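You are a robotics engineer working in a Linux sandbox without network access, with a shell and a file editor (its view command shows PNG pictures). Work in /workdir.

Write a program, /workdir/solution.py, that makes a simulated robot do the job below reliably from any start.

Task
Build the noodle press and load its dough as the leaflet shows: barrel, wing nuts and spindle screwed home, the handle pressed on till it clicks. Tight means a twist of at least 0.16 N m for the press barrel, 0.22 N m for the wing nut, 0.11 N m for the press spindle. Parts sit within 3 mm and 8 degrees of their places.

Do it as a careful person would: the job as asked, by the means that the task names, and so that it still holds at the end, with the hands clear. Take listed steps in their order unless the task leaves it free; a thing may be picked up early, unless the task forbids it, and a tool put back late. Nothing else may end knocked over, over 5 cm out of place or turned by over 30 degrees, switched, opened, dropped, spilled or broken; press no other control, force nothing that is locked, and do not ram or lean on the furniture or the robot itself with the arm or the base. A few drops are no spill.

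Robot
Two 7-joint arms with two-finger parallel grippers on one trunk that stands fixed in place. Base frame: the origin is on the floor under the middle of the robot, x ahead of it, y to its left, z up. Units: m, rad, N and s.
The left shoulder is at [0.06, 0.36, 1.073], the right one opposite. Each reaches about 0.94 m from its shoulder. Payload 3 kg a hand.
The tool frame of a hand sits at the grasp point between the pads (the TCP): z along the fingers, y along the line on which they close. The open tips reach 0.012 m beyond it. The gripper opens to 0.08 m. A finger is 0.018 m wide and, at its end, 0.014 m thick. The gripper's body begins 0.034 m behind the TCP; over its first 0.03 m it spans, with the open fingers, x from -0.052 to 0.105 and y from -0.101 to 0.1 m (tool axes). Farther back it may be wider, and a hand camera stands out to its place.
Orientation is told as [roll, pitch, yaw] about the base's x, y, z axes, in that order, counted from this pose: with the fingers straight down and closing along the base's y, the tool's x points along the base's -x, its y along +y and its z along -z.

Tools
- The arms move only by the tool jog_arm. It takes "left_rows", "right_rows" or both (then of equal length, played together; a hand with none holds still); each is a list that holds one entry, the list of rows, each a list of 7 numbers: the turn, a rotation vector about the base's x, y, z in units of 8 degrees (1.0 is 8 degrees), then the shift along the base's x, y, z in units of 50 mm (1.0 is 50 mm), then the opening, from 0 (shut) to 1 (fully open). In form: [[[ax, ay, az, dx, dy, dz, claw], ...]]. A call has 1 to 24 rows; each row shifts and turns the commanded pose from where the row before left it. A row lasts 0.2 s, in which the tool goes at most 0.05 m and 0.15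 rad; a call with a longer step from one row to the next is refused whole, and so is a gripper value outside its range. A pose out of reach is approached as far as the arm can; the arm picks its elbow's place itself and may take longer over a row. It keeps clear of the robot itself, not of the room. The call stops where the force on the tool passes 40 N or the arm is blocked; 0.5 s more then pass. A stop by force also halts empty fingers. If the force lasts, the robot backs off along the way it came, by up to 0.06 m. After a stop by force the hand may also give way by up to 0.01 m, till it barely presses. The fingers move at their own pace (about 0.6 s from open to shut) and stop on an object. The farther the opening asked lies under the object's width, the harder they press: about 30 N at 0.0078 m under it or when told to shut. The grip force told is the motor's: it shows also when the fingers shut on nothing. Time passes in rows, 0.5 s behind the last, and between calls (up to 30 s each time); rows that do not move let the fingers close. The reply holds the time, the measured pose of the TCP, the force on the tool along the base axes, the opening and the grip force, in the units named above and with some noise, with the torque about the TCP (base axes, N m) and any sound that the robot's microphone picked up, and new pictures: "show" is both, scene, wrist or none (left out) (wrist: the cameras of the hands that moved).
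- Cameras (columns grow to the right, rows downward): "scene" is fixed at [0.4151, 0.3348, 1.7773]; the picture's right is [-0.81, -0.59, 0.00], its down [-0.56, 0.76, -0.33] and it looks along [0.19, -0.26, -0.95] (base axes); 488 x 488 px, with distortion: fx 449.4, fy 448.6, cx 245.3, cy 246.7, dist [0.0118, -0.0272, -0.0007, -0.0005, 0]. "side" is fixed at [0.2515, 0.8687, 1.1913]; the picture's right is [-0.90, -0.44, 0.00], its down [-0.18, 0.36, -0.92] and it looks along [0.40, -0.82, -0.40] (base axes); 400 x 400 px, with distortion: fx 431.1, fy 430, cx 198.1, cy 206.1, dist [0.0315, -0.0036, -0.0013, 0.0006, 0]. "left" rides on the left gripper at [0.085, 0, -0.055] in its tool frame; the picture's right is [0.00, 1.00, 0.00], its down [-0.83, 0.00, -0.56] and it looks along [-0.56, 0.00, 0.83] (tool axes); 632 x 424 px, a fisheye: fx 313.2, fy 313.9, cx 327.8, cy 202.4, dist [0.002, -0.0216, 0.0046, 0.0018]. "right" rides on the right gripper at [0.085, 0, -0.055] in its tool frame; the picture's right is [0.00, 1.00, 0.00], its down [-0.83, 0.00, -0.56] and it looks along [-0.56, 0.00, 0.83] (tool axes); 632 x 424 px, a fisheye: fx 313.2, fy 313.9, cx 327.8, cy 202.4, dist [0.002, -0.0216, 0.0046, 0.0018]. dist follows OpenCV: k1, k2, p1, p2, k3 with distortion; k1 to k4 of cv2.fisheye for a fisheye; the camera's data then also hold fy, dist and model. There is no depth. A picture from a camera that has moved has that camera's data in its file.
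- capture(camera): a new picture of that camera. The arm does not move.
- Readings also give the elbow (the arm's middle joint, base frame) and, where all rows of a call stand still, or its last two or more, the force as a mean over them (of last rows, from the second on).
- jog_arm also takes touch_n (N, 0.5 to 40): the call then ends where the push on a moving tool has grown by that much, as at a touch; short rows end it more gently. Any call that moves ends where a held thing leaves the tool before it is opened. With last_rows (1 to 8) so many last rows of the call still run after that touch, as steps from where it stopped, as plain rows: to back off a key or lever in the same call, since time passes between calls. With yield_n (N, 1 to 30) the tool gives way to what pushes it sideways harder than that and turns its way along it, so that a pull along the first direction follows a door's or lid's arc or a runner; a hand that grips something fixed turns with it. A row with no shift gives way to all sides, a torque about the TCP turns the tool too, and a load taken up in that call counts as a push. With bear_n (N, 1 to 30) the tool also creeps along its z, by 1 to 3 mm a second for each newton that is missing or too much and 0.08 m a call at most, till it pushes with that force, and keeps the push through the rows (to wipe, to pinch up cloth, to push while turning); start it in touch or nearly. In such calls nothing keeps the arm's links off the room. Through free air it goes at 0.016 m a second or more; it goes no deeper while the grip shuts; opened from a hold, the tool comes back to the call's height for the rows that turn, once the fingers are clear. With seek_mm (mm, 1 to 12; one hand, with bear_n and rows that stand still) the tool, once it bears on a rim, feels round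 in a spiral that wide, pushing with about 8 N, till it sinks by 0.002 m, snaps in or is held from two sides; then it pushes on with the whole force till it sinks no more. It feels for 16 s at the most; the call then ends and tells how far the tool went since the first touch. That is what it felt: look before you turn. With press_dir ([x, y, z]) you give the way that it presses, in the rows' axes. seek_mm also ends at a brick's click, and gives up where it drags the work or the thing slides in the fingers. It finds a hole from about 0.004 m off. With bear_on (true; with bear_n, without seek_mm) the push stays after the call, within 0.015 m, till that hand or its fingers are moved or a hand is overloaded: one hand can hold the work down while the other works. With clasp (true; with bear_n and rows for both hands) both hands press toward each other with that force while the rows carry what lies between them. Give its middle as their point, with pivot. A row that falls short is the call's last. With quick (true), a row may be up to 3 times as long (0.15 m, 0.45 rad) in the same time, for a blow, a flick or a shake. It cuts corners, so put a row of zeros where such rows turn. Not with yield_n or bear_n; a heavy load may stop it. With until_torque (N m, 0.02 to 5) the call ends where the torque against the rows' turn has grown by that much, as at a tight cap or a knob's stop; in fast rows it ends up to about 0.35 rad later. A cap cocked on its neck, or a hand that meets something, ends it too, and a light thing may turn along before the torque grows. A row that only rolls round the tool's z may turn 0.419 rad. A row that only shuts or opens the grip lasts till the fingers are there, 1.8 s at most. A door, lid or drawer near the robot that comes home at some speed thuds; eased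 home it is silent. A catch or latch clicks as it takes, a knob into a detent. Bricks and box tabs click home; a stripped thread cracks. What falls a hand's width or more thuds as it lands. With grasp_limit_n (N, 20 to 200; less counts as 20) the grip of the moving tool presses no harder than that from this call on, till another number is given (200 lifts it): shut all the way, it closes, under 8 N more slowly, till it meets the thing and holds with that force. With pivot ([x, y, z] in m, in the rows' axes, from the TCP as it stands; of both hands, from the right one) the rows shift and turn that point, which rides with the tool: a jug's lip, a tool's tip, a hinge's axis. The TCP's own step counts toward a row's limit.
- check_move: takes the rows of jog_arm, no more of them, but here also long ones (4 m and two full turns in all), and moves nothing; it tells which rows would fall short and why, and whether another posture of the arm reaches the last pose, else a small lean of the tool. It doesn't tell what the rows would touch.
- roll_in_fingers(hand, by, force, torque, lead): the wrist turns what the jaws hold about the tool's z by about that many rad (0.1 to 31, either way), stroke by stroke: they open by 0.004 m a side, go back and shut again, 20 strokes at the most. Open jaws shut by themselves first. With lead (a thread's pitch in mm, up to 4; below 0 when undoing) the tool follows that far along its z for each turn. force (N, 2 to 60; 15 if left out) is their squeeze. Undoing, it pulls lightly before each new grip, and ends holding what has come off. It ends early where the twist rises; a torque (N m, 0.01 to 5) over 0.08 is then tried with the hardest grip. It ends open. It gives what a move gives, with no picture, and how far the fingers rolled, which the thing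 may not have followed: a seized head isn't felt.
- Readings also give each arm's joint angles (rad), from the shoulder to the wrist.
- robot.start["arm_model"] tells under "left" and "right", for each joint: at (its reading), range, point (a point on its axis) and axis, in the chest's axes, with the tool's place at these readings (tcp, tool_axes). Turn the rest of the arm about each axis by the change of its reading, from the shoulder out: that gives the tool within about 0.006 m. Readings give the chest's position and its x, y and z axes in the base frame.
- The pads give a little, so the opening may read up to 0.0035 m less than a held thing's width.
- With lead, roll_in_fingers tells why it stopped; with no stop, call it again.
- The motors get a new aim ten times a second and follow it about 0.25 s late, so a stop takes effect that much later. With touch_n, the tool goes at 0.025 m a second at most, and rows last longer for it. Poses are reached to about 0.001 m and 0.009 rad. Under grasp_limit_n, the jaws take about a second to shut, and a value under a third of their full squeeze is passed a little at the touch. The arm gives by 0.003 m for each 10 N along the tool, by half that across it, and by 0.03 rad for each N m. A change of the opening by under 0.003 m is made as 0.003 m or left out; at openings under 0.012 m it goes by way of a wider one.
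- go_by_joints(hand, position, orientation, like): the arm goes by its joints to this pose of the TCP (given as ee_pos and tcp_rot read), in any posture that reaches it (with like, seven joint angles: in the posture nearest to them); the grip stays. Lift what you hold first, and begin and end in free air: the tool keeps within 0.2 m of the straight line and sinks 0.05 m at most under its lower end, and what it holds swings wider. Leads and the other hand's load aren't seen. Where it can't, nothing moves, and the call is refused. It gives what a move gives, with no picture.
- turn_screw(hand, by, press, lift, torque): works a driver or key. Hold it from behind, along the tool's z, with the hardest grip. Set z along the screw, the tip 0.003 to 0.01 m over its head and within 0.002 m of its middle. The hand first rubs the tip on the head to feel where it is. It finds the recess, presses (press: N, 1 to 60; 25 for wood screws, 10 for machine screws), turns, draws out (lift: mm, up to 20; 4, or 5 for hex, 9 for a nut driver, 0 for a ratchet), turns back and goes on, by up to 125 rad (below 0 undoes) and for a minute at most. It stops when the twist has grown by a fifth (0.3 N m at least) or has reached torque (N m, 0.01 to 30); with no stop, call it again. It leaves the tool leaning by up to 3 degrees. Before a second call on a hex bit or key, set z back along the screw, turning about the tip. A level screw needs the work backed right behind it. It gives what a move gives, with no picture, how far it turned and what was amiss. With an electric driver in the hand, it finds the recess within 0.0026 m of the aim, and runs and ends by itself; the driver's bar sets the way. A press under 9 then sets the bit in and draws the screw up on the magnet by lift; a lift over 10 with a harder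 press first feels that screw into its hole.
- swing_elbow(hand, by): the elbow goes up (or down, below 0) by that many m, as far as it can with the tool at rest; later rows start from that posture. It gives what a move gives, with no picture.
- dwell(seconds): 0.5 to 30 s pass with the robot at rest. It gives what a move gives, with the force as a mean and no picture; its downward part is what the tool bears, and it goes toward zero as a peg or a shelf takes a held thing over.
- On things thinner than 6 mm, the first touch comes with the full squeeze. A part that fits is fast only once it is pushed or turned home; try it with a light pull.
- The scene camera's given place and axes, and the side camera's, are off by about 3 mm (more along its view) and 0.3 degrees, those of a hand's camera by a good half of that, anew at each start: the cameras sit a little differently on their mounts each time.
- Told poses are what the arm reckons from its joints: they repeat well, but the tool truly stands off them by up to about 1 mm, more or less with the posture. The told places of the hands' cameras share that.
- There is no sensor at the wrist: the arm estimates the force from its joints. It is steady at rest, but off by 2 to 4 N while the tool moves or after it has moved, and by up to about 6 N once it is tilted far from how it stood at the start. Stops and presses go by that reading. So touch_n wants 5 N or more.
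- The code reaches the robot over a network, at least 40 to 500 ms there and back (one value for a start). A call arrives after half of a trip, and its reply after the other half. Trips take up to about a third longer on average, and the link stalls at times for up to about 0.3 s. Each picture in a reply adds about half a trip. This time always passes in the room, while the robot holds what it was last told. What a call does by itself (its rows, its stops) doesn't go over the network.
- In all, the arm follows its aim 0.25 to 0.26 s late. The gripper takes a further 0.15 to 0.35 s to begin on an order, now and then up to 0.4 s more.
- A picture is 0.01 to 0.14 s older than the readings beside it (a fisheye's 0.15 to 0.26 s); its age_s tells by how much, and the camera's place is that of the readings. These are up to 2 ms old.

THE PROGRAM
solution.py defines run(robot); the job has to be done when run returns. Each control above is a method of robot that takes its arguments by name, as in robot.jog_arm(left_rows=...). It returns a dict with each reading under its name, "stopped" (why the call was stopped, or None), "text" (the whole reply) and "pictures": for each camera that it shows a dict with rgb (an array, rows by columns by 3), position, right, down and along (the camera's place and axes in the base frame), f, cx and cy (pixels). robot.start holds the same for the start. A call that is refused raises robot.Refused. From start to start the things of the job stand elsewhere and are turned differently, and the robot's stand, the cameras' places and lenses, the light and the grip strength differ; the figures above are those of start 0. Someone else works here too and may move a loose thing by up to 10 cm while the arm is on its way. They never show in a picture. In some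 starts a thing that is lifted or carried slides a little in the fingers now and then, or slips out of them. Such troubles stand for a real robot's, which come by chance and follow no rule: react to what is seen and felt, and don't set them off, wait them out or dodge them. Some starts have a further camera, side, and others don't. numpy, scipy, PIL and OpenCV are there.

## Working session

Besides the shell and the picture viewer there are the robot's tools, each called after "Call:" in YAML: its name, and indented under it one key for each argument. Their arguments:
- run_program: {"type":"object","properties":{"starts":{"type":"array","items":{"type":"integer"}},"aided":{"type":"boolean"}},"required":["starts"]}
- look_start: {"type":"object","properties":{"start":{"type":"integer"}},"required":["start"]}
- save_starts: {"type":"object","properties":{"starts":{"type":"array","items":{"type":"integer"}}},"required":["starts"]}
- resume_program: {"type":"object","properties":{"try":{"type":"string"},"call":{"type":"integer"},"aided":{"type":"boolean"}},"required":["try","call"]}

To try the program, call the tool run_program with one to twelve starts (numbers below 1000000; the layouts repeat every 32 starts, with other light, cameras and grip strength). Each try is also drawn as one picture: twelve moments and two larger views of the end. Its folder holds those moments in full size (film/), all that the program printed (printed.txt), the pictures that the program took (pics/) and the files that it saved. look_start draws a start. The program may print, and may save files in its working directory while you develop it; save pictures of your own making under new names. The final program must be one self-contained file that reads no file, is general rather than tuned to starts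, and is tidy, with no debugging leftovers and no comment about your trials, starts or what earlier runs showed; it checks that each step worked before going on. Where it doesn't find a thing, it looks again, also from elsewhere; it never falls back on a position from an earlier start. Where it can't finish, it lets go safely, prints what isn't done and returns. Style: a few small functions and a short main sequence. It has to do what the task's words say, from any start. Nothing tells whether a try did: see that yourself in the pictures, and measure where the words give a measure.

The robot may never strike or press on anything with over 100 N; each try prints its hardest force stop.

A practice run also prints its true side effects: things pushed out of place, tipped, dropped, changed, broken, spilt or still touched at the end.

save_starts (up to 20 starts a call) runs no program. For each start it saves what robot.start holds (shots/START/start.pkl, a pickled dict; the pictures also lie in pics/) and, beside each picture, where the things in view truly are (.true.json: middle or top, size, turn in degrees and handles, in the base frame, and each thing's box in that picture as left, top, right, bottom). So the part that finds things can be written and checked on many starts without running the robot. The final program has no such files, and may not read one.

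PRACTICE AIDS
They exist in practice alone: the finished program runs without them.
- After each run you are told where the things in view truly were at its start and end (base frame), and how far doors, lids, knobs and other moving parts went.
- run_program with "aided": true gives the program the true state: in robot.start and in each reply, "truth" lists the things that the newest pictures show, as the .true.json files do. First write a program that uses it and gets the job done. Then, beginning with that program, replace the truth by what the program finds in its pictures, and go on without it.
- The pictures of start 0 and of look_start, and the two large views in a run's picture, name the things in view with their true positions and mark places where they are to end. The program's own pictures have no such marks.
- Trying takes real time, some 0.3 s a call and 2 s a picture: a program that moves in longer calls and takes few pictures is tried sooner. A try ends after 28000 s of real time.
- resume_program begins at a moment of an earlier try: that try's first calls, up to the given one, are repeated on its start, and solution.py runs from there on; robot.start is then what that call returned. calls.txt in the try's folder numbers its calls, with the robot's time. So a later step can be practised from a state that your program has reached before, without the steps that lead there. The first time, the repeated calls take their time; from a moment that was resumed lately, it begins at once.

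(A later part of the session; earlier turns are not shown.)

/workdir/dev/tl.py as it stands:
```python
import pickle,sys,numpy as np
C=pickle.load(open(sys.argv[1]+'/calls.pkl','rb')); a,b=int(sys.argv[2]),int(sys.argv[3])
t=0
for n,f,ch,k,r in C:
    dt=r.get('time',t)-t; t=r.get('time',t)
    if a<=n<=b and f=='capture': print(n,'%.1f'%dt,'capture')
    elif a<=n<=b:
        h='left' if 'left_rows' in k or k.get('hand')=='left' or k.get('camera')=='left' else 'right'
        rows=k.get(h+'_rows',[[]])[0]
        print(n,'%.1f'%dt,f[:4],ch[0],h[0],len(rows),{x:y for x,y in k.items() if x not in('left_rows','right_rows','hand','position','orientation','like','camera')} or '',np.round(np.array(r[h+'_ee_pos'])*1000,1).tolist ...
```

```bash
cd /workdir; cut -c1-210 runs/026_start0/log.txt
```

```text
#12 12s r74     survey doug[599,-192,744] pist[598,-285,744] brid[571,424,746] doug[598,-117,744] crad[585,164,745] barr[713,263,744] stan[747,68,740] spin[713,-205,744] hand[793,-255,744] nut[689,-115,744] spa
#12 12s r74 carry_stand [677.1,37.5,740.0][0.0,0.0,91.7]
#18 42s r153     carry_stand stand 0.56 d [-0.8,0.4,0.0][0.0,0.0,-0.2]
#41 87s r305     calibrate right mount [0.5, -0.2, -0.0, -3.3, -1.5, -0.7] stand [676.9,37.4,740.0][0.0,0.0,91.3]
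#50 101s r345     calibrate left mount [-0.1, 1.0, -1.6, 3.7, -0.8, -0.4] stand [677.0,35.4,740.0][0.0,0.0,91.5]
#50 101s r345 do bowl on its ring
#52 104s r354     locate bowl [730.2,395.7,744.0][0.0,0.0,0.0] 0.67
#54 107s r362     locate bowl [729.8,395.6,744.0][0.0,0.0,0.0] 0.59
#56 112s r376     close True w 0.0019 g 29.9 open 0.000 z 772.8
#59 118s r402     measure_hold bowl 0.59 d [-1.2,-1.3,0.3][-0.0,0.0,-0.0]
#59 118s r402     measure_hold bowl 0.61 d [0.1,-0.1,-0.3][0.0,-0.2,-0.0]
#59 118s r402     follow_stand stand 0.72 d [0.5,0.6,0.0][0.0,0.0,0.2]
#61 122s r420     measure_hold bowl 0.56 d [-0.3,-0.0,0.1][0.0,0.0,-0.0]
#61 122s r420     measure_hold bowl 0.65 d [0.1,-0.2,-0.5][0.0,-0.3,-0.0]
#61 122s r421     follow_stand stand 0.49 d [-0.7,-0.5,0.0][0.0,0.0,0.2]
#63 128s r445     lower left [635.6, 26.9, 780.4] F [0.6, 1.9, 0.3] Tz 0.06 w 0.0019 g 29.6 stopped in row 9 (left hand): TOUCH 
#63 128s r445     lower True [-0.1,-0.6,12.0][0.3,-0.3,-129.8] F [0.6, 1.9, 0.3]
#65 131s r456     follow_stand stand 0.68 d [0.1,0.6,0.0][0.0,0.0,-0.1]
#65 131s r456     inspect bowl 0.84 d [0.1,0.6,1.5][0.0,0.0,-0.0]
#65 131s r456 do cradle over the posts
#67 135s r466     locate cradle [581.7,163.0,748.1][5.7,-3.3,25.4] 0.75
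#69 139s r477     locate cradle [583.1,163.2,748.7][5.9,-3.9,25.5] 0.57
#71 146s r495     close True w 0.0657 g 30.5 open 0.000 z 769.3
#74 151s r517     measure_hold cradle 0.55 d [1.4,-0.9,0.1][0.0,0.0,0.0]
#74 151s r517     measure_hold cradle 0.57 d [-0.0,-0.0,-0.0][0.0,0.0,0.2]
#74 151s r517     follow_stand stand 0.65 d [-0.4,-0.6,0.0][0.0,0.0,-0.3]
#76 154s r527     measure_hold cradle 0.55 d [-0.7,0.1,0.1][0.0,0.0,0.0]
#76 154s r527     measure_hold cradle 0.55 d [0.0,0.0,0.0][0.0,-0.1,-0.1]
#76 154s r527     follow_stand stand 0.70 d [0.7,-0.6,0.0][0.0,0.0,0.2]
#79 160s r546     lower left [677.2, 37.0, 928.5] F [0.4, 1.4, -3.6] Tz 0.02 w 0.0657 g 29.5 stopped in row 14 (left hand): TOUCH 
#80 172s r591     lower left [677.2, 36.5, 849.2] F [0.2, 1.5, -2.7] Tz 0.11 w 0.0657 g 30.3 None 
#81 177s r610     lower left [677.1, 36.8, 821.2] F [-0.2, 2.2, -2.7] Tz 0.17 w 0.0657 g 29.8 stopped in row 16 (left hand): TOUCH 
#81 177s r610     lower True [0.0,0.2,60.3][-0.1,0.1,0.3] F [-0.2, 2.2, -2.7]
#83 180s r619     follow_stand stand 0.69 d [0.2,0.4,0.0][0.0,0.0,0.0]
#83 180s r619     inspect cradle 0.72 d [-0.4,0.0,-0.8][0.0,0.0,0.0]
#83 180s r619 do disc in the cradle
#85 183s r629     locate disc [614.8,241.1,743.0][0.0,0.0,0.0] 0.65
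#87 187s r639     locate disc [612.1,243.7,753.0][0.0,0.0,0.0] 0.62
#89 192s r657     close True w 0.0513 g 29.7 open 0.000 z 765.8
#92 197s r688     measure_hold disc 0.83 d [0.8,-1.4,-0.7][-0.0,0.0,-0.0]
#92 197s r688     measure_hold disc 0.82 d [0.0,-0.0,-0.0][-0.0,-0.0,0.0]
#92 197s r688     follow_stand stand 0.75 d [-1.0,0.9,0.0][0.0,0.0,0.1]
#92 197s r688     measure cradle 0.68 d [-0.8,0.2,0.0][0.0,0.0,-0.0]
#94 201s r709     measure_hold disc 0.85 d [0.0,0.5,-0.6][-0.0,0.0,-0.0]
#94 201s r709     measure_hold disc 0.85 d [0.0,0.0,-0.0][0.0,0.0,0.0]
#94 201s r709     follow_stand stand 0.64 d [0.5,-0.6,0.0][0.0,0.0,0.2]
#94 201s r709     measure cradle 0.47 d [0.1,-0.2,0.0][0.0,0.0,-0.0]
#96 205s r728     lower True [-0.5,-0.3,80.5][0.0,0.0,-105.0] F [-0.4, 1.9, 1.2]
#98 208s r743     follow_stand stand 0.74 d [0.1,0.0,0.0][0.0,0.0,-0.2]
#98 208s r743     inspect disc 0.96 d [2.1,-1.1,-2.6][0.0,0.0,0.0]
#98 208s r743 do barrel screwed in
#100 210s r751     locate barrel [711.2,261.5,744.0][0.0,0.0,0.0] 0.68
#102 214s r764     locate barrel [711.4,261.7,744.0][0.0,0.0,0.0] 0.61
#104 219s r779     close True w 0.0549 g 30.2 open 0.000 z 801.0
#107 224s r800     measure_hold barrel 0.61 d [-0.6,-1.1,-0.8][0.0,0.0,0.0]
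#107 224s r800     measure_hold barrel 0.63 d [0.2,0.0,-0.0][-0.0,-0.3,0.1]
#107 224s r801     follow_stand stand 0.79 d [-0.2,0.4,0.0][0.0,0.0,-0.1]
#107 224s r801     measure cradle 0.62 d [-0.4,0.1,0.0][0.0,0.0,-0.0]
#109 227s r813     measure_hold barrel 0.56 d [0.1,-0.1,0.3][-0.0,0.0,0.0]
#109 227s r813     measure_hold barrel 0.58 d [0.1,0.0,-0.0][-0.0,-0.2,0.1]
#109 227s r813     follow_stand stand 0.76 d [-0.1,-0.5,0.0][0.0,0.0,0.0]
#109 227s r813     measure cradle 0.54 d [0.3,0.0,0.0][0.0,0.0,-0.0]
#112 232s r836     lower left [678.1, 35.3, 873.8] F [0.1, 1.4, -3.3] Tz 0.09 w 0.0549 g 30.0 stopped in row 6 (left hand): TOUCH 
#112 232s r836     lower True [-0.9,-0.1,77.3][-0.1,0.2,-121.9] F [0.1, 1.4, -3.3]
#134 290s r1152     screw left [676.6, 34.0, 868.5] F [-0.7, 1.8, -0.3] Tz 0.0 w 0.0559 g 30.0 stopped in row 20 (left hand): the torque grew by the amount asked 
#136 295s r1179     screw left [676.6, 34.3, 869.0] F [-0.7, 3.2, -1.8] Tz 0.12 w 0.0549 g 25.9 stopped in row 4 (left hand): the torque grew by the amount asked 
#136 295s r1179     screw z 869.0 Tz 0.12
#138 298s r1191     follow_stand stand 0.69 d [-1.3,1.0,0.0][0.0,0.0,0.6]
#138 298s r1191     inspect barrel 0.60 d [0.6,-0.1,-0.7][0.0,0.0,0.0]
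#138 298s r1191 do first lump of dough
#141 303s r1204     locate dough [599.5,-191.7,744.0][0.0,0.0,0.0] 0.73
#143 306s r1211     locate dough [599.1,-192.0,744.0][0.0,0.0,0.0] 0.62
#145 312s r1224     close True w 0.0393 g 0.9 open 0.039 z 765.3
#148 318s r1247     follow_stand stand 0.66 d [1.7,0.1,0.0][0.0,0.0,-0.5]
#148 318s r1247     measure barrel 0.55 d [0.5,-0.1,0.0][0.0,0.0,0.0]
#150 321s r1258     follow_stand stand 0.64 d [0.2,0.0,0.0][0.0,0.0,0.1]
#150 321s r1258     measure barrel 0.55 d [-0.4,-0.4,0.0][0.0,0.0,-0.0]
#152 324s r1267     lower True [-1.0,-0.0,122.7][-0.0,0.0,-79.9] F [-2.1, 0.9, -1.7]
#154 327s r1277     follow_stand stand 0.68 d [-0.0,0.3,0.0][0.0,0.0,-0.0]
#154 327s r1277     inspect dough 0.61 d [-0.5,-0.9,-0.8][0.0,0.0,-0.0]
#154 327s r1277 do second lump of dough
#156 329s r1283     locate dough [599.0,-116.9,744.0][0.0,0.0,0.0] 0.72
#158 332s r1290     locate dough [598.7,-117.2,744.0][0.0,0.0,0.0] 0.64
#160 337s r1306     grip right [598.7, -117.0, 764.7] F [-1.7, 1.8, -0.1] Tz 0.07 w 0.0357 g 18.0 stopped in row 6 (right hand): the held thing left the tool 
#160 337s r1306     close True w 0.0357 g 18.0 open 0.039 z 764.7
#163 343s r1324     follow_stand stand 0.65 d [0.1,-0.2,0.0][0.0,0.0,-0.1]
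#163 343s r1324     measure barrel 0.58 d [-0.1,0.5,0.0][0.0,0.0,0.0]
#165 346s r1334     follow_stand stand 0.64 d [0.1,-0.0,0.0][0.0,0.0,0.1]
#165 346s r1334     measure barrel 0.59 d [-0.3,-0.3,0.0][0.0,0.0,-0.0]
#167 350s r1344     lower True [-1.1,0.2,123.4][-0.3,-0.2,-84.9] F [-1.5, 0.2, 0.4]
#169 352s r1354     follow_stand stand 0.67 d [0.1,-0.0,0.0][0.0,0.0,-0.0]
#169 352s r1355     inspect dough 0.48 d [3.2,-0.1,1.6][0.0,0.0,-0.0]
#169 352s r1355 do piston on the dough
#171 355s r1364     locate piston [599.0,-284.9,744.0][0.0,0.0,0.0] 0.73
#173 358s r1372     locate piston [598.6,-285.0,744.0][0.0,0.0,0.0] 0.59
#175 364s r1383     close True w 0.0175 g 29.6 open 0.000 z 770.9
#178 370s r1406     measure_hold piston 0.64 d [-1.8,0.1,2.3][0.0,0.0,-0.0]
#178 370s r1406     measure_hold piston 0.64 d [-0.1,0.0,0.1][-0.0,0.4,-0.0]
#178 370s r1406     follow_stand stand 0.65 d [-0.8,0.8,0.0][0.0,0.0,0.2]
#178 370s r1406     measure barrel 0.55 d [0.1,0.7,0.0][0.0,0.0,-0.0]
#180 372s r1419     measure_hold piston 0.66 d [-0.8,-0.1,0.1][-0.0,0.0,0.0]
#180 372s r1419     measure_hold piston 0.67 d [-0.1,0.0,-0.0][-0.0,0.6,-0.0]
#180 372s r1419     follow_stand stand 0.65 d [0.5,-0.7,0.0][0.0,0.0,-0.2]
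#180 372s r1419     measure barrel 0.58 d [-0.3,-0.4,0.0][0.0,0.0,0.0]
#182 376s r1432     lower True [-0.5,0.8,118.9][-0.2,-0.1,-65.3] F [-0.7, 0.9, -0.7]
#184 379s r1442     follow_stand stand 0.65 d [0.2,0.2,0.0][0.0,0.0,-0.1]
#184 379s r1442     inspect piston 0.70 d [0.6,-0.1,-3.6][0.0,0.0,0.0]
#184 379s r1442 do first spacer
#186 381s r1448     locate spacer [797.2,-164.4,744.0][0.0,0.0,0.0] 0.54
#188 384s r1457     locate spacer [793.4,-165.3,744.0][0.0,0.0,0.0] 0.37
#190 389s r1473     close True w 0.0169 g 29.8 open 0.000 z 832.2
#193 394s r1494     measure_hold spacer 0.80 d [-1.9,0.8,1.0][0.0,0.0,-0.0]
#193 394s r1495     measure_hold spacer 0.81 d [-0.2,0.0,0.1][0.0,0.1,0.0]
#193 394s r1495     follow_stand stand 0.64 d [0.2,-0.1,0.0][0.0,0.0,0.1]
#195 396s r1503     measure_hold spacer 0.80 d [-0.2,-0.2,0.6][0.0,0.0,-0.0]
#195 396s r1503     measure_hold spacer 0.80 d [-0.2,-0.0,0.1][0.0,0.1,0.0]
#195 396s r1503     follow_stand stand 0.67 d [-0.5,-0.3,0.0][0.0,0.0,-0.1]
#199 407s r1549     lower True [-59.4,-1.0,66.3][0.0,-0.2,-80.1] F [-1.5, 0.8, 1.1]
#201 410s r1561     follow_stand stand 0.66 d [-0.5,0.0,0.0][0.0,0.0,0.2]
#201 410s r1561     inspect spacer 0.68 d [0.4,0.4,-0.1][0.0,0.0,-0.0]
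#201 410s r1561 do second spacer
#203 412s r1568     locate spacer [797.3,-108.4,744.0][0.0,0.0,0.0] 0.41
#205 415s r1579     locate spacer [793.3,-110.0,744.0][0.0,0.0,0.0] 0.40
#207 420s r1593     close True w 0.0167 g 29.8 open 0.000 z 832.0
#210 425s r1618     measure_hold spacer 0.77 d [-1.6,-0.2,1.0][-0.0,0.0,0.0]
#210 425s r1618     measure_hold spacer 0.81 d [-0.9,-0.0,0.6][0.0,0.5,0.0]
#210 425s r1618     follow_stand stand 0.62 d [0.0,-0.2,0.0][0.0,0.0,-0.4]
#212 427s r1626     measure_hold spacer 0.74 d [-0.3,0.9,0.1][0.0,0.0,0.0]
#212 427s r1626     measure_hold spacer 0.79 d [-1.0,0.0,0.6][0.0,0.6,0.0]
#212 427s r1626     follow_stand stand 0.68 d [1.6,0.7,0.0][0.0,0.0,-0.0]
#215 438s r1677     lower True [60.2,0.1,66.2][-0.0,0.3,-74.9] F [-0.9, 0.9, 0.2]
#217 440s r1691     follow_stand stand 0.63 d [-0.8,-0.3,0.0][0.0,0.0,0.3]
#217 440s r1691     inspect spacer 0.61 d [0.5,0.5,-2.8][0.0,0.0,0.0]
#217 440s r1691 do bridge over the posts
#220 446s r1707     locate bridge [570.5,420.6,751.9][-11.6,-7.9,50.9] 0.81
#222 450s r1719     locate bridge [570.0,421.0,752.7][-11.7,-7.8,51.0] 0.73
#224 456s r1734     close True w 0.0256 g 29.9 open 0.000 z 775.1
#227 462s r1759     measure_hold bridge 0.55 d [0.4,-1.1,-0.3][-0.0,0.0,0.0]
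#227 462s r1759     measure_hold bridge 0.67 d [-0.4,0.2,-0.0][0.0,1.0,0.6]
#227 462s r1760     follow_stand stand 0.71 d [-1.9,-0.9,0.0][0.0,0.0,0.2]
#229 464s r1767     measure_hold bridge 0.70 d [0.2,0.2,0.5][0.0,0.0,0.0]
#229 464s r1767     measure_hold bridge 0.71 d [-0.0,0.0,0.0][0.0,0.1,0.0]
#229 464s r1767     follow_stand stand 0.71 d [-0.3,-0.0,0.0][0.0,0.0,-0.1]
#234 472s r1796     lower True [0.4,-1.0,157.9][-0.5,0.1,0.4] F [0.4, 0.9, 0.3]
#236 475s r1810     follow_stand stand 0.74 d [0.6,-0.3,0.0][0.0,0.0,0.1]
#236 475s r1810     inspect bridge 0.78 d [-0.6,-0.7,-0.2][0.0,0.0,-0.0]
#236 475s r1810 do first wing nut screwed on
#239 480s r1825     locate nut [688.7,-115.3,744.0][0.0,0.0,-89.9] 0.64
#241 484s r1836     locate nut [689.0,-116.1,744.0][0.0,0.0,-90.7] 0.54
#243 491s r1855     close True w 0.0156 g 29.4 open 0.000 z 761.2
#246 497s r1874     measure_hold nut 0.57 d [-1.0,0.1,1.3][-0.0,0.0,0.0]
#246 497s r1874     measure_hold nut 0.68 d [0.1,-0.1,-0.4][-0.0,1.5,-1.4]
#246 497s r1875     follow_stand stand 0.67 d [0.8,0.1,0.0][0.0,0.0,-0.5]
#248 499s r1881     measure_hold nut 0.65 d [-0.2,0.2,-0.2][0.0,0.0,-0.0]
#248 499s r1881     measure_hold nut 0.65 d [-0.0,0.0,0.0][0.0,0.0,0.1]
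#248 499s r1881     follow_stand stand 0.58 d [-0.0,0.3,0.0][0.0,0.0,0.1]
#250 502s r1896     lower right [679.7, -24.9, 933.0] F [0.9, 0.5, 0.8] Tz -0.13 w 0.0154 g 30.1 stopped in row 8 (right hand): TOUCH 
#250 502s r1896     lower True [-59.6,-0.3,175.0][-0.0,0.1,-113.4] F [0.9, 0.5, 0.8]
#282 620s r2560     screw right [678.2, -25.1, 925.5] F [-0.7, 0.3, 1.8] Tz 0.02 w 0.0154 g 30.0 stopped in row 12 (right hand): the torque grew by the amount asked 
#283 621s r2568     screw right [678.2, -25.1, 925.5] F [-0.4, 1.3, -1.1] Tz -0.04 w 0.0152 g 29.7 stopped in row 4 (right hand): the torque grew by the amount asked 
#283 621s r2568     screw z 925.5 Tz -0.04
#285 624s r2580     follow_stand stand 0.59 d [0.1,-0.1,0.0][0.0,0.0,-0.8]
#285 624s r2580     inspect nut 0.66 d [0.3,0.2,-1.2][0.0,0.0,4.6]
#285 624s r2580 do second wing nut screwed on
#287 625s r2585     locate nut [688.6,-281.7,744.0][0.0,0.0,89.5] 0.68
#289 629s r2593     locate nut [689.2,-281.0,744.0][0.0,0.0,90.5] 0.66
#291 634s r2605     close True w 0.0160 g 30.0 open 0.000 z 761.1
#294 639s r2628     measure_hold nut 0.61 d [-0.3,0.3,-0.0][-0.0,0.0,-0.0]
#294 639s r2628     measure_hold nut 0.61 d [0.2,0.0,0.1][0.0,-1.8,-0.5]
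#294 639s r2628     follow_stand stand 0.65 d [0.0,0.2,0.0][0.0,0.0,-0.2]
#296 641s r2636     measure_hold nut 0.63 d [-0.5,-0.4,0.9][-0.0,0.0,0.0]
#296 641s r2636     measure_hold nut 0.63 d [0.3,0.0,0.0][0.0,-1.5,-0.4]
#296 641s r2636     follow_stand stand 0.56 d [-0.5,-0.1,0.0][0.0,0.0,0.3]
#301 648s r2662     lower True [60.4,-0.0,174.4][-0.0,-0.4,64.1] F [-2.2, -0.7, 3.3]
#364 800s r3346     screw right [674.7, 95.0, 926.2] F [-0.8, 0.9, -0.6] Tz 0.03 w 0.0152 g 30.6 stopped in row 16 (right hand): the torque grew by the amount asked 
#365 801s r3355     screw right [674.6, 95.2, 926.2] F [-3.3, -1.1, 0.5] Tz 0.04 w 0.0154 g 29.9 stopped in row 4 (right hand): the torque grew by the amount asked 
#365 801s r3355     screw z 926.2 Tz 0.04
#367 803s r3365     follow_stand stand 0.88 d [0.8,0.8,0.0][0.0,0.0,0.2]
#367 803s r3365     inspect nut 0.57 d [-0.3,-0.2,-0.9][0.0,0.0,1.9]
#367 803s r3365 do spindle screwed in
#369 806s r3373     locate spindle [714.0,-204.8,744.0][0.0,0.0,0.0] 0.55
#371 809s r3380     locate spindle [713.8,-204.9,744.0][0.0,0.0,0.0] 0.51
#373 814s r3393     close True w 0.0268 g 30.3 open 0.000 z 806.0
#376 822s r3416     measure_hold spindle 0.45 d [-1.6,0.2,1.3][-0.0,0.0,-0.0]
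#376 822s r3416     measure_hold spindle 0.48 d [1.4,-0.1,-0.6][0.0,-1.1,4.1]
#376 822s r3416     follow_stand stand 0.67 d [-0.5,-0.4,0.0][0.0,0.0,0.4]
#376 822s r3416     measure bridge 0.63 d [-0.2,-0.5,0.0][0.0,0.0,-0.0]
#378 824s r3424     measure_hold spindle 0.51 d [1.1,-0.0,-1.0][0.0,0.0,0.0]
#378 824s r3424     measure_hold spindle 0.53 d [0.2,0.1,0.1][0.1,-1.3,-1.5]
#378 824s r3424     follow_stand stand 0.60 d [-0.5,-0.1,0.0][0.0,0.0,-0.1]
#378 824s r3424     measure bridge 0.61 d [0.3,0.1,0.0][0.0,0.0,0.0]
#381 830s r3449     lower right [676.9, 35.4, 961.6] F [-0.7, 1.3, 0.8] Tz -0.03 w 0.0268 g 29.4 stopped in row 12 (right hand): TOUCH 
#381 830s r3449     lower True [0.2,-0.4,159.4][0.2,0.1,73.9] F [-0.7, 1.3, 0.8]
#405 919s r4015     screw right [676.5, 34.4, 951.5] F [-1.6, 1.7, 0.0] Tz -0.12 w 0.0268 g 30.1 stopped in row 23 (right hand): the torque grew by the amount asked 
#406 920s r4023     screw right [676.5, 34.4, 951.5] F [-1.1, 2.7, -0.5] Tz -0.14 w 0.0268 g 30.7 stopped in row 4 (right hand): the torque grew by the amount asked 
#406 920s r4023     screw z 951.5 Tz -0.14
#408 923s r4031     follow_stand stand 0.64 d [0.9,-0.0,0.0][0.0,0.0,-0.3]
#408 923s r4031     inspect spindle 0.57 d [-0.0,0.3,-1.8][0.0,0.0,-0.0]
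#408 923s r4031 do handle pressed on
#410 925s r4036     locate handle [793.6,-254.4,744.0][0.0,0.0,89.7] 0.75
#412 928s r4045     locate handle [794.4,-255.9,744.0][0.0,0.0,90.1] 0.58
#414 934s r4055     close True w 0.0234 g 30.0 open 0.000 z 758.9
#417 940s r4074     measure_hold handle 0.69 d [-0.8,0.3,0.8][-0.0,0.0,-0.0]
#417 940s r4074     measure_hold handle 0.71 d [0.9,0.0,-0.6][0.0,0.7,0.2]
#417 940s r4074     follow_stand stand 0.71 d [-0.9,0.2,0.0][0.0,0.0,0.2]
#417 940s r4074     measure spindle 0.00 d [0.0,0.0,0.0][0.0,0.0,-0.0]
#419 943s r4083     measure_hold handle 0.67 d [0.1,-0.1,0.0][-0.0,0.0,-0.0]
#419 943s r4083     measure_hold handle 0.71 d [0.6,-0.0,-0.4][0.0,0.6,0.4]
#419 943s r4083     follow_stand stand 0.70 d [0.4,0.0,0.0][0.0,0.0,-0.0]
#419 943s r4083     measure spindle 0.47 d [-0.5,1.2,0.0][0.0,0.0,-0.0]
#424 950s r4107     lower True [-0.6,0.5,212.5][-0.3,-0.0,-0.1] F [1.1, 0.7, 3.9]
#425 953s r4126     press_on right [675.5, 33.6, 968.1] F [-0.5, -0.2, 11.7] Tz 0.06 w 0.0234 g 29.8 None 
#429 961s r4164     press_on right [675.1, 33.3, 982.0] F [-5.9, -3.3, 15.1] Tz 0.14 w 0.0 g 21.0 None snap
#432 965s r4177     follow_stand stand 0.71 d [0.0,0.1,0.0][0.0,0.0,-0.0]
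#432 965s r4177     inspect handle 0.70 d [0.0,-0.9,-0.5][0.0,0.0,-0.4]
#433 968s r4182 END
```

View /workdir/runs/026_start0/film.png

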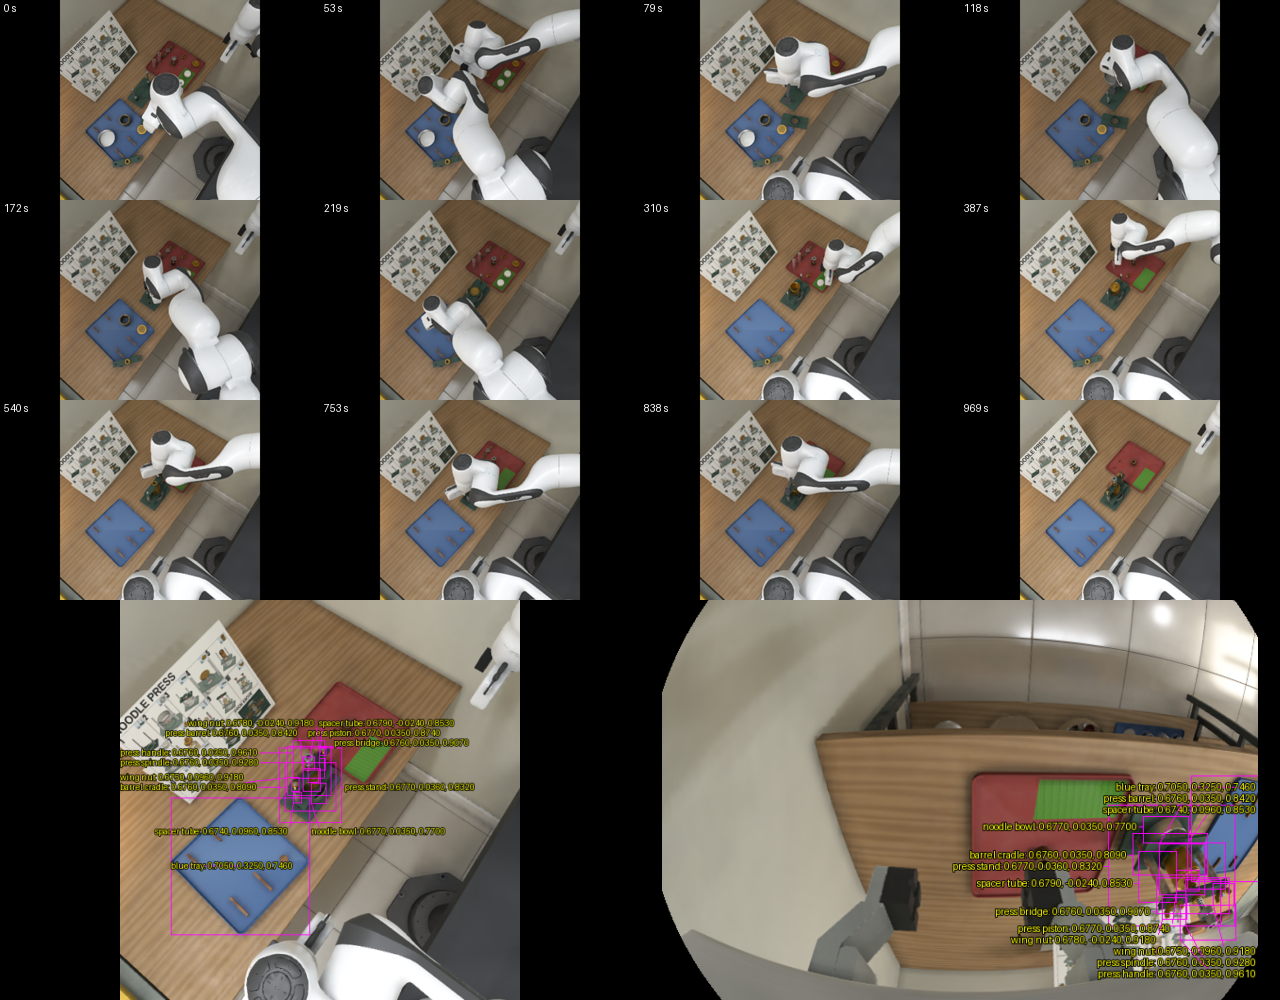

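```bash
cd /workdir; cat > dev/brief.sh <<'EOF'
#!/bin/bash
# brief.sh RUN : the log without routine lines
grep -vE "(follow_stand stand|measure_hold [a-z]+|measure [a-z]+|inspect [a-z]+) 0\.[5-9]" $1/log.txt | grep -vE "locate .* 0\.[5-9][0-9]$|close True|screw z|  File|^    " | sed -E 's/stopped in row//; s/\((left|right) hand\)//; s/the torque grew by the amount asked/TQ/; s/ r[0-9]+ +/ /; s/, /,/g' | cut -c1-${2:-150}
EOF
chmod +x dev/brief.sh; for s in 1 5; do echo == $s; dev/brief.sh runs/026_start$s; done
```

```text
== 1
#13 16s survey nut[591,-117,744] spac[696,-112,744] nut[591,-282,744] hand[696,-257,744] spac[696,-167,744] spin[616,-207,744] barr[602,278,744] bowl[
#21 47s calibrate right mount [1.0,1.0,-2.1,5.4,1.5,0.7] stand [661.8,57.6,740.0][0.0,0.0,114.0]
#30 63s calibrate left mount [0.8,1.8,-0.1,3.2,1.8,0.5] stand [661.2,58.7,740.0][0.0,0.0,113.9]
#30 63s do bowl on its ring
#34 70s !! locate the bowl is not where it was seen
#48 91s survey stan[661,59,740] spac[695,-110,744] nut[590,-116,744] doug[499,-193,744] spac[695,-165,744] nut[589,-281,744] hand[695,-256,744] spin[6
#48 91s do bowl on its ring
#59 132s follow_stand stand 0.46 d [-0.8,0.2,-0.0][0.0,0.0,0.2]
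#62 139s lower left [625.3,33.3,779.8] F [-0.1,0.9,1.3] Tz 0.18 w 0.0019 g 32.8  8 : TOUCH 
#62 139s lower True [-0.3,0.8,13.1][0.1,0.3,129.8] F [-0.1,0.9,1.3]
#64 143s do cradle over the posts
#82 187s lower True [-0.2,0.3,61.8][0.1,0.3,-0.0] F [-1.4,0.6,3.7]
#84 191s do disc in the cradle
#89 202s pick left [509.1,244.4,765.3] F [0.1,0.5,1.7] Tz 0.15 w 0.066 g 0.5  11 : TOUCH 
#95 214s measure cradle 0.45 d [0.1,-0.1,0.0][0.0,0.0,0.0]
#97 219s lower left [662.6,57.9,831.3] F [0.8,0.3,1.6] Tz 0.03 w 0.0509 g 32.7  6 : TOUCH 
#97 219s lower True [-0.0,-0.5,80.5][-0.3,-0.1,-125.2] F [0.8,0.3,1.6]
#99 222s do barrel screwed in
#103 230s locate barrel [604.3,279.4,744.0][0.0,0.0,0.0] 0.49
#110 245s measure cradle 0.49 d [0.1,-0.2,0.0][0.0,0.0,0.0]
#115 253s lower left [661.7,58.8,873.9] F [-0.5,-0.1,-0.3] Tz 0.05 w 0.0564 g 33.0  5 : TOUCH 
#115 253s lower True [0.7,-0.8,78.2][0.1,-0.1,-121.7] F [-0.5,-0.1,-0.3]
#135 314s screw left [661.5,58.7,869.1] F [0.8,-0.3,-0.7] Tz -0.05 w 0.0566 g 32.9  20 : TQ 
#137 319s screw left [661.4,58.8,869.2] F [-0.6,-0.8,-0.8] Tz 0.13 w 0.0554 g 32.9  3 : TQ 
#139 321s do first lump of dough
#146 335s grip right [500.7,-192.4,764.4] F [-0.1,-0.4,0.9] Tz -0.01 w 0.0382 g 2.0  2 : the held thing left the tool 
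#153 350s lower True [-0.0,-1.2,122.8][0.0,0.0,-80.0] F [0.2,0.0,2.5]
#155 353s do second lump of dough
#161 365s grip right [501.3,-117.3,764.8] F [0.5,-0.1,0.4] Tz -0.05 w 0.0326 g 10.8  4 : the held thing left the tool 
#168 379s lower True [0.1,-0.7,122.5][0.0,0.0,-90.0] F [0.3,-1.0,0.4]
#170 382s do piston on the dough
#183 410s lower True [0.6,-1.0,119.5][0.1,0.1,-70.3] F [0.8,1.3,0.6]
#185 413s do first spacer
#202 447s lower True [-59.8,-0.1,68.6][-0.4,0.0,-104.7] F [-0.5,-0.5,4.3]
#204 450s do second spacer
#218 480s lower right [637.3,113.4,896.3] F [0.7,-0.9,1.6] Tz 0.05 w 0.0163 g 33.1  13 : TOUCH 
#218 480s lower True [59.8,-0.1,69.1][-0.0,0.0,-95.1] F [0.7,-0.9,1.6]
#220 482s do bridge over the posts
#234 514s lower True [-0.7,-0.8,158.5][-0.0,0.1,0.0] F [-1.0,0.7,4.0]
#236 518s do first wing nut screwed on
#251 548s lower right [684.5,3.8,932.1] F [0.2,0.6,1.0] Tz -0.06 w 0.0151 g 32.4  8 : TOUCH 
#251 548s lower True [-60.2,0.6,177.0][0.1,0.3,45.0] F [0.2,0.6,1.0]
#282 670s screw right [686.4,3.1,925.3] F [0.6,-0.1,1.5] Tz 0.12 w 0.0154 g 33.3  12 : TQ 
#283 672s screw right [686.2,3.3,925.3] F [0.7,-0.5,0.1] Tz 0.31 w 0.0151 g 33.1  4 : TQ 
#285 674s do second wing nut screwed on
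#300 704s lower right [636.8,112.6,932.5] F [1.7,-0.4,0.9] Tz 0.05 w 0.0158 g 32.9  9 : TOUCH 
#300 704s lower True [60.2,-0.0,176.7][-0.1,-0.3,-135.2] F [1.7,-0.4,0.9]
#379 882s screw right [637.5,111.2,927.4] F [0.4,-1.3,0.8] Tz 0.04 w 0.0149 g 33.3  11 : TQ 
#380 884s screw right [637.2,110.9,927.4] F [0.7,0.6,0.2] Tz 0.11 w 0.0149 g 33.1  4 : TQ 
#382 887s do spindle screwed in
#386 894s locate spindle [616.1,-205.0,744.0][0.0,0.0,0.0] 0.46
#395 916s lower right [658.6,59.7,962.1] F [0.1,0.0,0.2] Tz -0.03 w 0.0266 g 32.5  12 : TOUCH 
#395 916s lower True [1.9,0.8,160.6][-0.2,-0.1,54.0] F [0.1,0.0,0.2]
#417 1008s screw right [660.1,60.4,952.1] F [0.7,0.0,0.8] Tz -0.08 w 0.0266 g 33.3  23 : TQ 
#418 1010s screw right [660.1,60.5,952.2] F [-0.6,-1.2,0.4] Tz -0.07 w 0.0266 g 33.0  4 : TQ 
#420 1013s do handle pressed on
#429 1030s measure spindle 0.00 d [0.0,0.0,0.0][0.0,0.0,0.0]
#436 1041s lower right [659.3,61.3,968.2] F [0.3,-1.0,1.3] Tz 0.06 w 0.0233 g 32.3  11 : TOUCH 
#436 1041s lower True [0.6,-0.4,215.0][0.1,-0.3,0.0] F [0.3,-1.0,1.3]
#437 1044s press_on right [659.3,61.4,967.8] F [-0.3,-1.3,11.1] Tz 0.03 w 0.0233 g 32.4 None 
#441 1054s press_on right [658.6,61.1,981.6] F [-3.3,-4.3,15.1] Tz 0.04 w 0.0 g 23.7 None snap
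#445 1062s END
== 5
#12 11s survey spac[593,-111,744] doug[398,-193,744] nut[488,-282,744] nut[488,-117,744] stan[524,63,740] pist[398,-286,744] bowl[505,409,744] spin[51
#20 40s calibrate right mount [1.0,-0.2,2.4,-3.7,0.2,-0.0] stand [526.9,62.3,740.0][0.0,0.0,84.6]
#29 54s calibrate left mount [0.3,1.3,-3.1,0.5,0.1,-0.1] stand [525.7,63.4,740.0][0.0,0.0,84.7]
#29 54s do bowl on its ring
#42 81s lower True [-0.2,-0.1,10.9][0.1,-0.4,-135.0] F [1.7,1.3,1.6]
#44 84s do cradle over the posts
#59 120s lower left [524.9,63.3,821.2] F [0.0,-0.8,0.7] Tz 0.08 w 0.0658 g 29.9  14 : TOUCH 
#59 120s lower True [0.1,-0.2,60.7][0.0,-0.2,0.2] F [0.0,-0.8,0.7]
#61 124s do disc in the cradle
#74 148s lower left [526.6,61.9,830.8] F [0.0,0.6,2.1] Tz 0.04 w 0.051 g 30.0  6 : TOUCH 
#74 148s lower True [0.3,-0.2,80.0][0.0,-0.2,-100.1] F [0.0,0.6,2.1]
#76 151s do barrel screwed in
#92 180s lower left [525.6,61.3,874.6] F [-1.5,1.0,-1.5] Tz 0.02 w 0.0563 g 29.5  5 : TOUCH 
#92 180s lower True [0.4,0.2,77.9][0.3,0.3,-117.0] F [-1.5,1.0,-1.5]
#114 238s screw left [525.9,63.4,869.3] F [-0.7,-0.3,0.1] Tz -0.14 w 0.0568 g 30.5  20 : TQ 
#116 243s screw left [526.1,63.7,869.1] F [-0.4,1.0,0.2] Tz -0.03 w 0.055 g 30.7  3 : TQ 
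#118 246s do first lump of dough
#125 259s grip right [399.2,-193.0,764.9] F [0.6,-0.4,0.4] Tz 0.13 w 0.039 g 1.5  6 : the held thing left the tool 
#132 271s lower True [0.2,-0.3,124.0][-0.2,-0.1,-65.1] F [-0.6,-0.5,0.5]
#134 274s do second lump of dough
#138 280s locate dough [400.2,-117.8,744.0][0.0,0.0,0.0] 0.49
#147 298s lower True [0.2,-0.3,124.3][0.0,0.0,-74.9] F [-1.0,-0.7,2.6]
#149 301s do piston on the dough
#162 324s lower True [1.0,-0.5,118.9][0.0,0.0,-54.7] F [0.9,-0.6,-1.3]
#164 327s do first spacer
#166 329s locate spacer [595.3,-111.9,744.0][0.0,0.0,0.0] 0.48
#168 332s locate spacer [594.2,-111.1,744.0][0.0,0.0,0.0] 0.42
#178 355s lower True [-59.7,-0.2,66.9][0.0,0.0,-70.0] F [0.2,0.1,-1.4]
#180 358s do second spacer
#194 387s lower True [60.7,-0.1,66.4][0.0,-0.0,-54.9] F [0.2,0.4,0.0]
#196 390s do bridge over the posts
#206 410s measure_hold bridge 0.36 d [1.1,-0.0,0.1][-0.0,0.0,0.0]
#212 420s lower left [525.5,62.4,932.3] F [-0.7,1.4,-2.1] Tz 0.04 w 0.0245 g 29.7  14 : TOUCH 
#213 427s lower left [524.8,60.9,922.8] F [3.1,0.8,-4.2] Tz 0.01 w 0.0245 g 30.2  row 4 : it sank and bears again,or is held from two sides 
#214 428s lower True [-1.9,-0.2,158.5][0.9,-0.4,177.2] F [-1.0,3.1,1.9]
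#216 431s inspect bridge 0.31 d [1.9,-0.1,-0.1][0.0,0.0,0.0]
#216 431s do first wing nut screwed on
#231 459s lower right [523.0,1.7,933.2] F [-0.5,-1.5,-0.4] Tz 0.17 w 0.0158 g 30.0  8 : TOUCH 
#231 459s lower True [-60.0,-0.7,175.1][0.2,0.1,-110.5] F [-0.5,-1.5,-0.4]
#292 609s screw right [521.6,2.6,926.3] F [0.5,-0.2,-0.8] Tz -0.04 w 0.015 g 30.1  12 : TQ 
#293 610s screw right [521.8,2.7,926.3] F [-1.2,-0.6,-1.9] Tz 0.11 w 0.015 g 29.9  4 : TQ 
#295 613s do second wing nut screwed on
#309 643s lower right [534.8,120.6,939.2] F [0.4,-0.2,-1.5] Tz -0.14 w 0.0158 g 30.2  7 : TOUCH 
#310 647s lower right [532.3,121.4,932.4] F [-2.4,0.2,-0.4] Tz 0.19 w 0.0152 g 30.1 row 4 : it sank and bears again,or is held from two sides 
#311 648s lower True [60.5,1.7,175.3][0.6,0.1,-90.8] F [-2.2,-0.6,2.9]
#389 814s screw right [534.3,121.6,927.0] F [-0.5,-0.3,-1.1] Tz -0.01 w 0.015 g 30.1  6 : TQ 
#390 817s screw right [533.7,122.0,927.0] F [0.4,0.1,0.7] Tz 0.12 w 0.0155 g 30.1  6 : TQ 
#391 820s screw right [533.1,122.3,926.8] F [1.3,0.4,-0.4] Tz 0.16 w 0.0155 g 30.0  6 : TQ 
#392 821s screw right [533.1,122.3,926.8] F [0.5,-1.4,-0.9] Tz -0.04 w 0.0155 g 29.6  3 : TQ 
#394 823s do spindle screwed in
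#398 829s locate spindle [515.0,-205.9,744.0][0.0,0.0,0.0] 0.48
#403 842s measure bridge 0.41 d [0.3,-0.0,0.0][0.0,0.0,-0.0]
#405 844s measure bridge 0.36 d [0.3,0.2,0.0][0.0,0.0,0.0]
#410 852s lower right [528.7,62.7,962.7] F [-1.8,-0.4,0.2] Tz -0.05 w 0.0267 g 30.1  12 : TOUCH 
#410 852s lower True [-0.6,0.8,159.2][-0.1,-0.1,85.9] F [-1.8,-0.4,0.2]
#432 941s screw right [527.4,61.8,952.2] F [-0.9,0.1,-0.1] Tz -0.13 w 0.0267 g 29.9  23 : TQ 
#433 942s screw right [527.4,62.1,952.5] F [-0.5,1.1,-0.2] Tz -0.2 w 0.0267 g 30.3  4 : TQ 
#435 945s do handle pressed on
#444 963s measure spindle 0.00 d [0.0,0.0,0.0][0.0,0.0,0.0]
#451 971s lower right [528.5,61.3,979.1] F [0.2,-0.1,-2.4] Tz 0.04 w 0.0235 g 29.9  7 : TOUCH 
#452 979s lower right [526.9,60.0,968.5] F [1.0,2.1,-0.8] Tz 0.05 w 0.0235 g 29.6 row 4 : it sank and bears again,or is held from two sides 
#453 980s lower True [-2.9,0.3,212.8][-0.5,-0.7,0.4] F [-0.1,2.8,2.3]
#454 983s press_on right [527.4,60.6,967.2] F [-3.0,-0.2,12.2] Tz 0.03 w 0.0235 g 29.9 None snap
#457 988s END
```

```bash
cd /workdir; for r in "130 137" "278 284" "360 366" "402 407"; do python3 dev/tl.py runs/026_start0 $r | cut -c1-150; echo; done
```

```text
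130 3.1 jog_ regrip l 7  [677.4, 33.7, 869.6] [0.0, 0.2, -50.4] w0.0564 g29.7 Fz -2.1 Tz 0.03 
131 1.4 jog_ screw l 4 {'until_torque': 0.55} [676.9, 33.6, 869.5] [0.2, 0.1, -93.2] w0.0564 g30.0 Fz -0.7 Tz 0.16 
132 2.7 jog_ screw l 10 {'until_torque': 0.32} [676.6, 33.8, 869.2] [0.1, 0.1, -126.4] w0.0564 g29.7 Fz -0.5 Tz -0.07 
133 3.3 jog_ regrip l 7  [677.2, 33.8, 869.2] [0.4, -0.1, -50.4] w0.0559 g29.8 Fz -0.6 Tz -0.01 
134 5.5 jog_ screw l 20 {'until_torque': 0.32} [676.6, 34.0, 868.5] [0.4, 0.1, -122.3] w0.0559 g30.0 Fz -0.3 Tz 0.0 STOP
135 3.3 jog_ regrip l 7  [676.7, 34.4, 869.0] [0.4, 0.2, -49.9] w0.0562 g30.0 Fz -0.8 Tz -0.01 
136 1.7 jog_ screw l 20 {'until_torque': 0.32} [676.6, 34.3, 869.0] [0.1, 0.1, -59.2] w0.0549 g25.9 Fz -1.8 Tz 0.12 STOP
137 2.7 jog_ rise l 8  [676.8, 34.6, 998.4] [0.1, 0.1, -59.2] w0.0678 g0.1 Fz -0.8 Tz -0.03 

278 1.4 jog_ screw r 4 {'until_torque': 0.55} [678.2, -24.6, 926.0] [-0.1, 0.1, 109.6] w0.0148 g30.4 Fz -0.1 Tz -0.18 
279 7.8 jog_ screw r 24 {'until_torque': 0.38} [678.5, -24.7, 925.8] [-0.1, 0.1, 18.5] w0.0148 g30.1 Fz 2.5 Tz 0.13 
280 3.3 jog_ screw r 13 {'until_torque': 0.38} [678.7, -24.9, 925.8] [-0.1, 0.0, -32.8] w0.0148 g29.8 Fz 0.0 Tz 0.09 
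281 4.1 jog_ regrip r 12  [677.5, -24.6, 925.7] [-0.1, 0.0, 147.1] w0.0148 g29.6 Fz 0.3 Tz 0.13 
282 3.5 jog_ screw r 24 {'until_torque': 0.38} [678.2, -25.1, 925.5] [0.0, 0.0, 107.7] w0.0154 g30.0 Fz 1.8 Tz 0.02 STOP
283 1.3 jog_ screw r 24 {'until_torque': 0.38} [678.2, -25.1, 925.5] [0.0, 0.0, 105.0] w0.0152 g29.7 Fz -1.1 Tz -0.04 STOP
284 2.4 jog_ rise r 7  [678.1, -24.8, 1002.4] [0.0, 0.1, 105.0] w0.0302 g0.1 Fz -0.9 Tz 0.03 

360 3.6 jog_ screw r 13 {'until_torque': 0.38} [674.2, 96.0, 926.1] [-0.3, 0.4, -24.6] w0.0160 g30.6 Fz -1.3 Tz 0.0 
361 1.3 jog_ grip r 1  [675.5, 94.4, 926.2] [-0.3, 0.4, -24.7] w0.0460 g0.1 Fz -1.5 Tz 0.06 
362 1.0 jog_ settle r 2  [674.9, 95.0, 926.4] [0.1, 0.2, -24.7] w0.0460 g0.0 Fz -2.0 Tz 0.04 
363 4.4 jog_ regrip r 12  [675.2, 95.4, 926.4] [0.1, -0.4, 155.0] w0.0158 g30.1 Fz -0.5 Tz 0.08 
364 5.3 jog_ screw r 24 {'until_torque': 0.38} [674.7, 95.0, 926.2] [0.3, 0.0, 103.5] w0.0152 g30.6 Fz -0.6 Tz 0.03 STOP
365 1.3 jog_ screw r 24 {'until_torque': 0.38} [674.6, 95.2, 926.2] [0.4, 0.1, 100.3] w0.0154 g29.9 Fz 0.5 Tz 0.04 STOP
366 2.4 jog_ rise r 7  [674.2, 95.2, 1002.9] [0.4, 0.1, 99.8] w0.0302 g0.1 Fz 0.1 Tz -0.02 

402 3.8 jog_ screw r 16 {'until_torque': 0.55} [675.7, 35.5, 951.4] [0.1, 0.4, -43.1] w0.0268 g29.9 Fz 0.3 Tz 0.03 
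403 2.2 jog_ screw r 8 {'until_torque': 0.27} [675.9, 35.7, 951.3] [0.1, 0.4, -68.3] w0.0268 g29.9 Fz -0.5 Tz 0.09 
404 4.6 jog_ regrip r 15  [676.5, 35.1, 951.5] [-0.3, 0.3, -168.6] w0.0268 g29.5 Fz -1.2 Tz 0.06 
405 5.5 jog_ screw r 24 {'until_torque': 0.27} [676.5, 34.4, 951.5] [-0.1, 0.1, 111.8] w0.0268 g30.1 Fz 0.0 Tz -0.12 STOP
406 1.3 jog_ screw r 24 {'until_torque': 0.27} [676.5, 34.4, 951.5] [-0.1, 0.1, 108.9] w0.0268 g30.7 Fz -0.5 Tz -0.14 STOP
407 2.2 jog_ rise r 7  [676.3, 34.1, 1041.0] [-0.1, 0.1, 109.4] w0.0397 g0.1 Fz -0.6 Tz 0.08 
```

```bash
cd /workdir; dev/brief.sh runs/026_start2 400 | head -60; grep -E "survey|locate bowl" runs/026_start1/log.txt | grep -oE "bowl ?\[[^]]*\]"
```

```text
#24 55s survey nut[742,-217,744] doug[652,-218,744] stan[782,-29,740] doug[652,-293,744] disc[696,136,753] spac[846,-267,744] hand[845,-356,744] spin[766,-306,744] nut[741,-381,744] bowl[782,307,744] spac[846,-212,744] pist[652,-385,744] crad[646,282,753] barr[790,172,744]
#24 55s carry_stand [732.0,-29.4,740.0][0.0,0.0,98.2]
#30 77s carry_stand stand 0.48 d [0.0,2.3,0.0][0.0,0.0,0.3]
#53 128s calibrate right mount [0.6,-1.9,-2.1,-2.7,1.7,0.6] stand [731.8,-28.0,740.0][0.0,0.0,98.2]
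#62 146s calibrate left mount [-0.8,-0.4,1.1,2.4,1.8,1.3] stand [731.5,-27.0,740.0][0.0,0.0,98.2]
#62 146s do bowl on its ring
#73 169s follow_stand stand 0.49 d [-0.6,0.1,0.0][0.0,0.0,0.2]
#75 175s lower True [0.0,-0.2,10.8][-0.2,-0.2,-139.8] F [1.8,-2.4,1.3]
#77 178s do cradle over the posts
#86 205s measure_hold cradle 0.43 d [0.6,0.3,-0.3][0.0,0.0,0.0]
#94 226s lower True [-0.6,-0.0,60.4][0.3,-0.0,0.3] F [-0.1,-0.1,2.5]
#96 230s do disc in the cradle
#103 246s rise left [695.5,136.1,841.6] F [0.0,-1.3,0.0] Tz 0.06 w 0.0351 g 0.0  7 : the held thing left the tool 
#104 248s !! do the disc slipped
#130 296s survey stan[731,-27,740] nut[740,-215,744] doug[651,-217,744] doug[651,-291,744] nut[740,-380,744] hand[844,-355,744] disc[693,138,753] spin[765,-305,744] pist[650,-384,744] spac[845,-266,744] barr[789,173,744] spac[845,-211,744]
#130 296s do disc in the cradle
#142 330s measure cradle 0.49 d [0.2,0.0,0.0][0.0,0.0,-0.0]
#144 334s lower True [-0.8,-0.6,80.8][-0.3,-0.2,-110.2] F [-0.9,-0.8,5.7]
#146 338s do barrel screwed in
#150 343s locate barrel [789.1,173.6,744.0][0.0,0.0,0.0] 0.46
#157 360s measure_hold barrel 0.46 d [0.4,-0.1,-1.5][-0.0,0.0,-0.0]
#157 360s measure_hold barrel 0.47 d [0.1,-0.0,0.0][-0.0,-0.5,-0.0]
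#159 365s lower left [731.6,-28.2,873.3] F [-1.1,-1.4,-1.2] Tz 0.15 w 0.0566 g 36.9  6 : TOUCH 
#159 365s lower True [-1.0,-0.6,77.0][-0.1,-0.0,-116.9] F [-1.1,-1.4,-1.2]
#179 424s screw left [731.3,-28.0,868.7] F [0.8,-2.3,0.5] Tz 0.01 w 0.0549 g 36.1  11 : TQ 
#180 427s screw left [731.3,-28.0,868.6] F [-0.4,-1.7,1.4] Tz 0.06 w 0.0549 g 36.7  8 : TQ 
#181 428s screw left [731.3,-28.0,868.4] F [0.5,-1.2,0.9] Tz 0.12 w 0.0549 g 36.6  3 : TQ 
#183 431s do first lump of dough
#197 462s lower True [-0.8,0.1,124.5][-0.0,0.0,-80.0] F [-0.9,-0.7,2.7]
#199 465s do second lump of dough
#205 477s grip right [650.3,-292.2,765.0] F [-1.5,0.1,1.7] Tz 0.33 w 0.0384 g 1.6  2 : the held thing left the tool 
#212 491s lower True [-0.8,0.0,124.0][0.0,0.0,-70.2] F [-0.6,0.3,2.7]
#216 497s do piston on the dough
#230 525s lower True [-0.8,-0.5,118.9][0.1,-0.0,-45.0] F [0.4,1.1,0.7]
#232 528s do first spacer
#246 558s lower True [-60.5,-0.5,67.4][-0.1,-0.1,-90.1] F [-1.5,-0.9,4.5]
#248 561s do second spacer
#263 593s lower True [59.9,-0.1,66.5][-0.0,0.1,-80.2] F [-1.1,-0.4,2.2]
#265 596s do bridge over the posts
#265 596s !! do a bridge is not to be seen
#292 650s survey stan[731,-28,740] nut[740,-215,744] hand[844,-355,744] nut[740,-380,744] spin[765,-306,744]
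#292 650s do bridge over the posts
#292 650s !! do a bridge is not to be seen
#292 650s Traceback (most recent call last):
main.Retry: a bridge is not to be seen

During handling of the above exception,another exception occurred:

Traceback (most recent call last):
spy.Abort: retries

#292 650s END
bowl[598,412,744]
bowl [600.0,414.6,744.0]
bowl[602,361,744]
bowl [601.5,360.1,744.0]
bowl [602.0,361.0,744.0]
```

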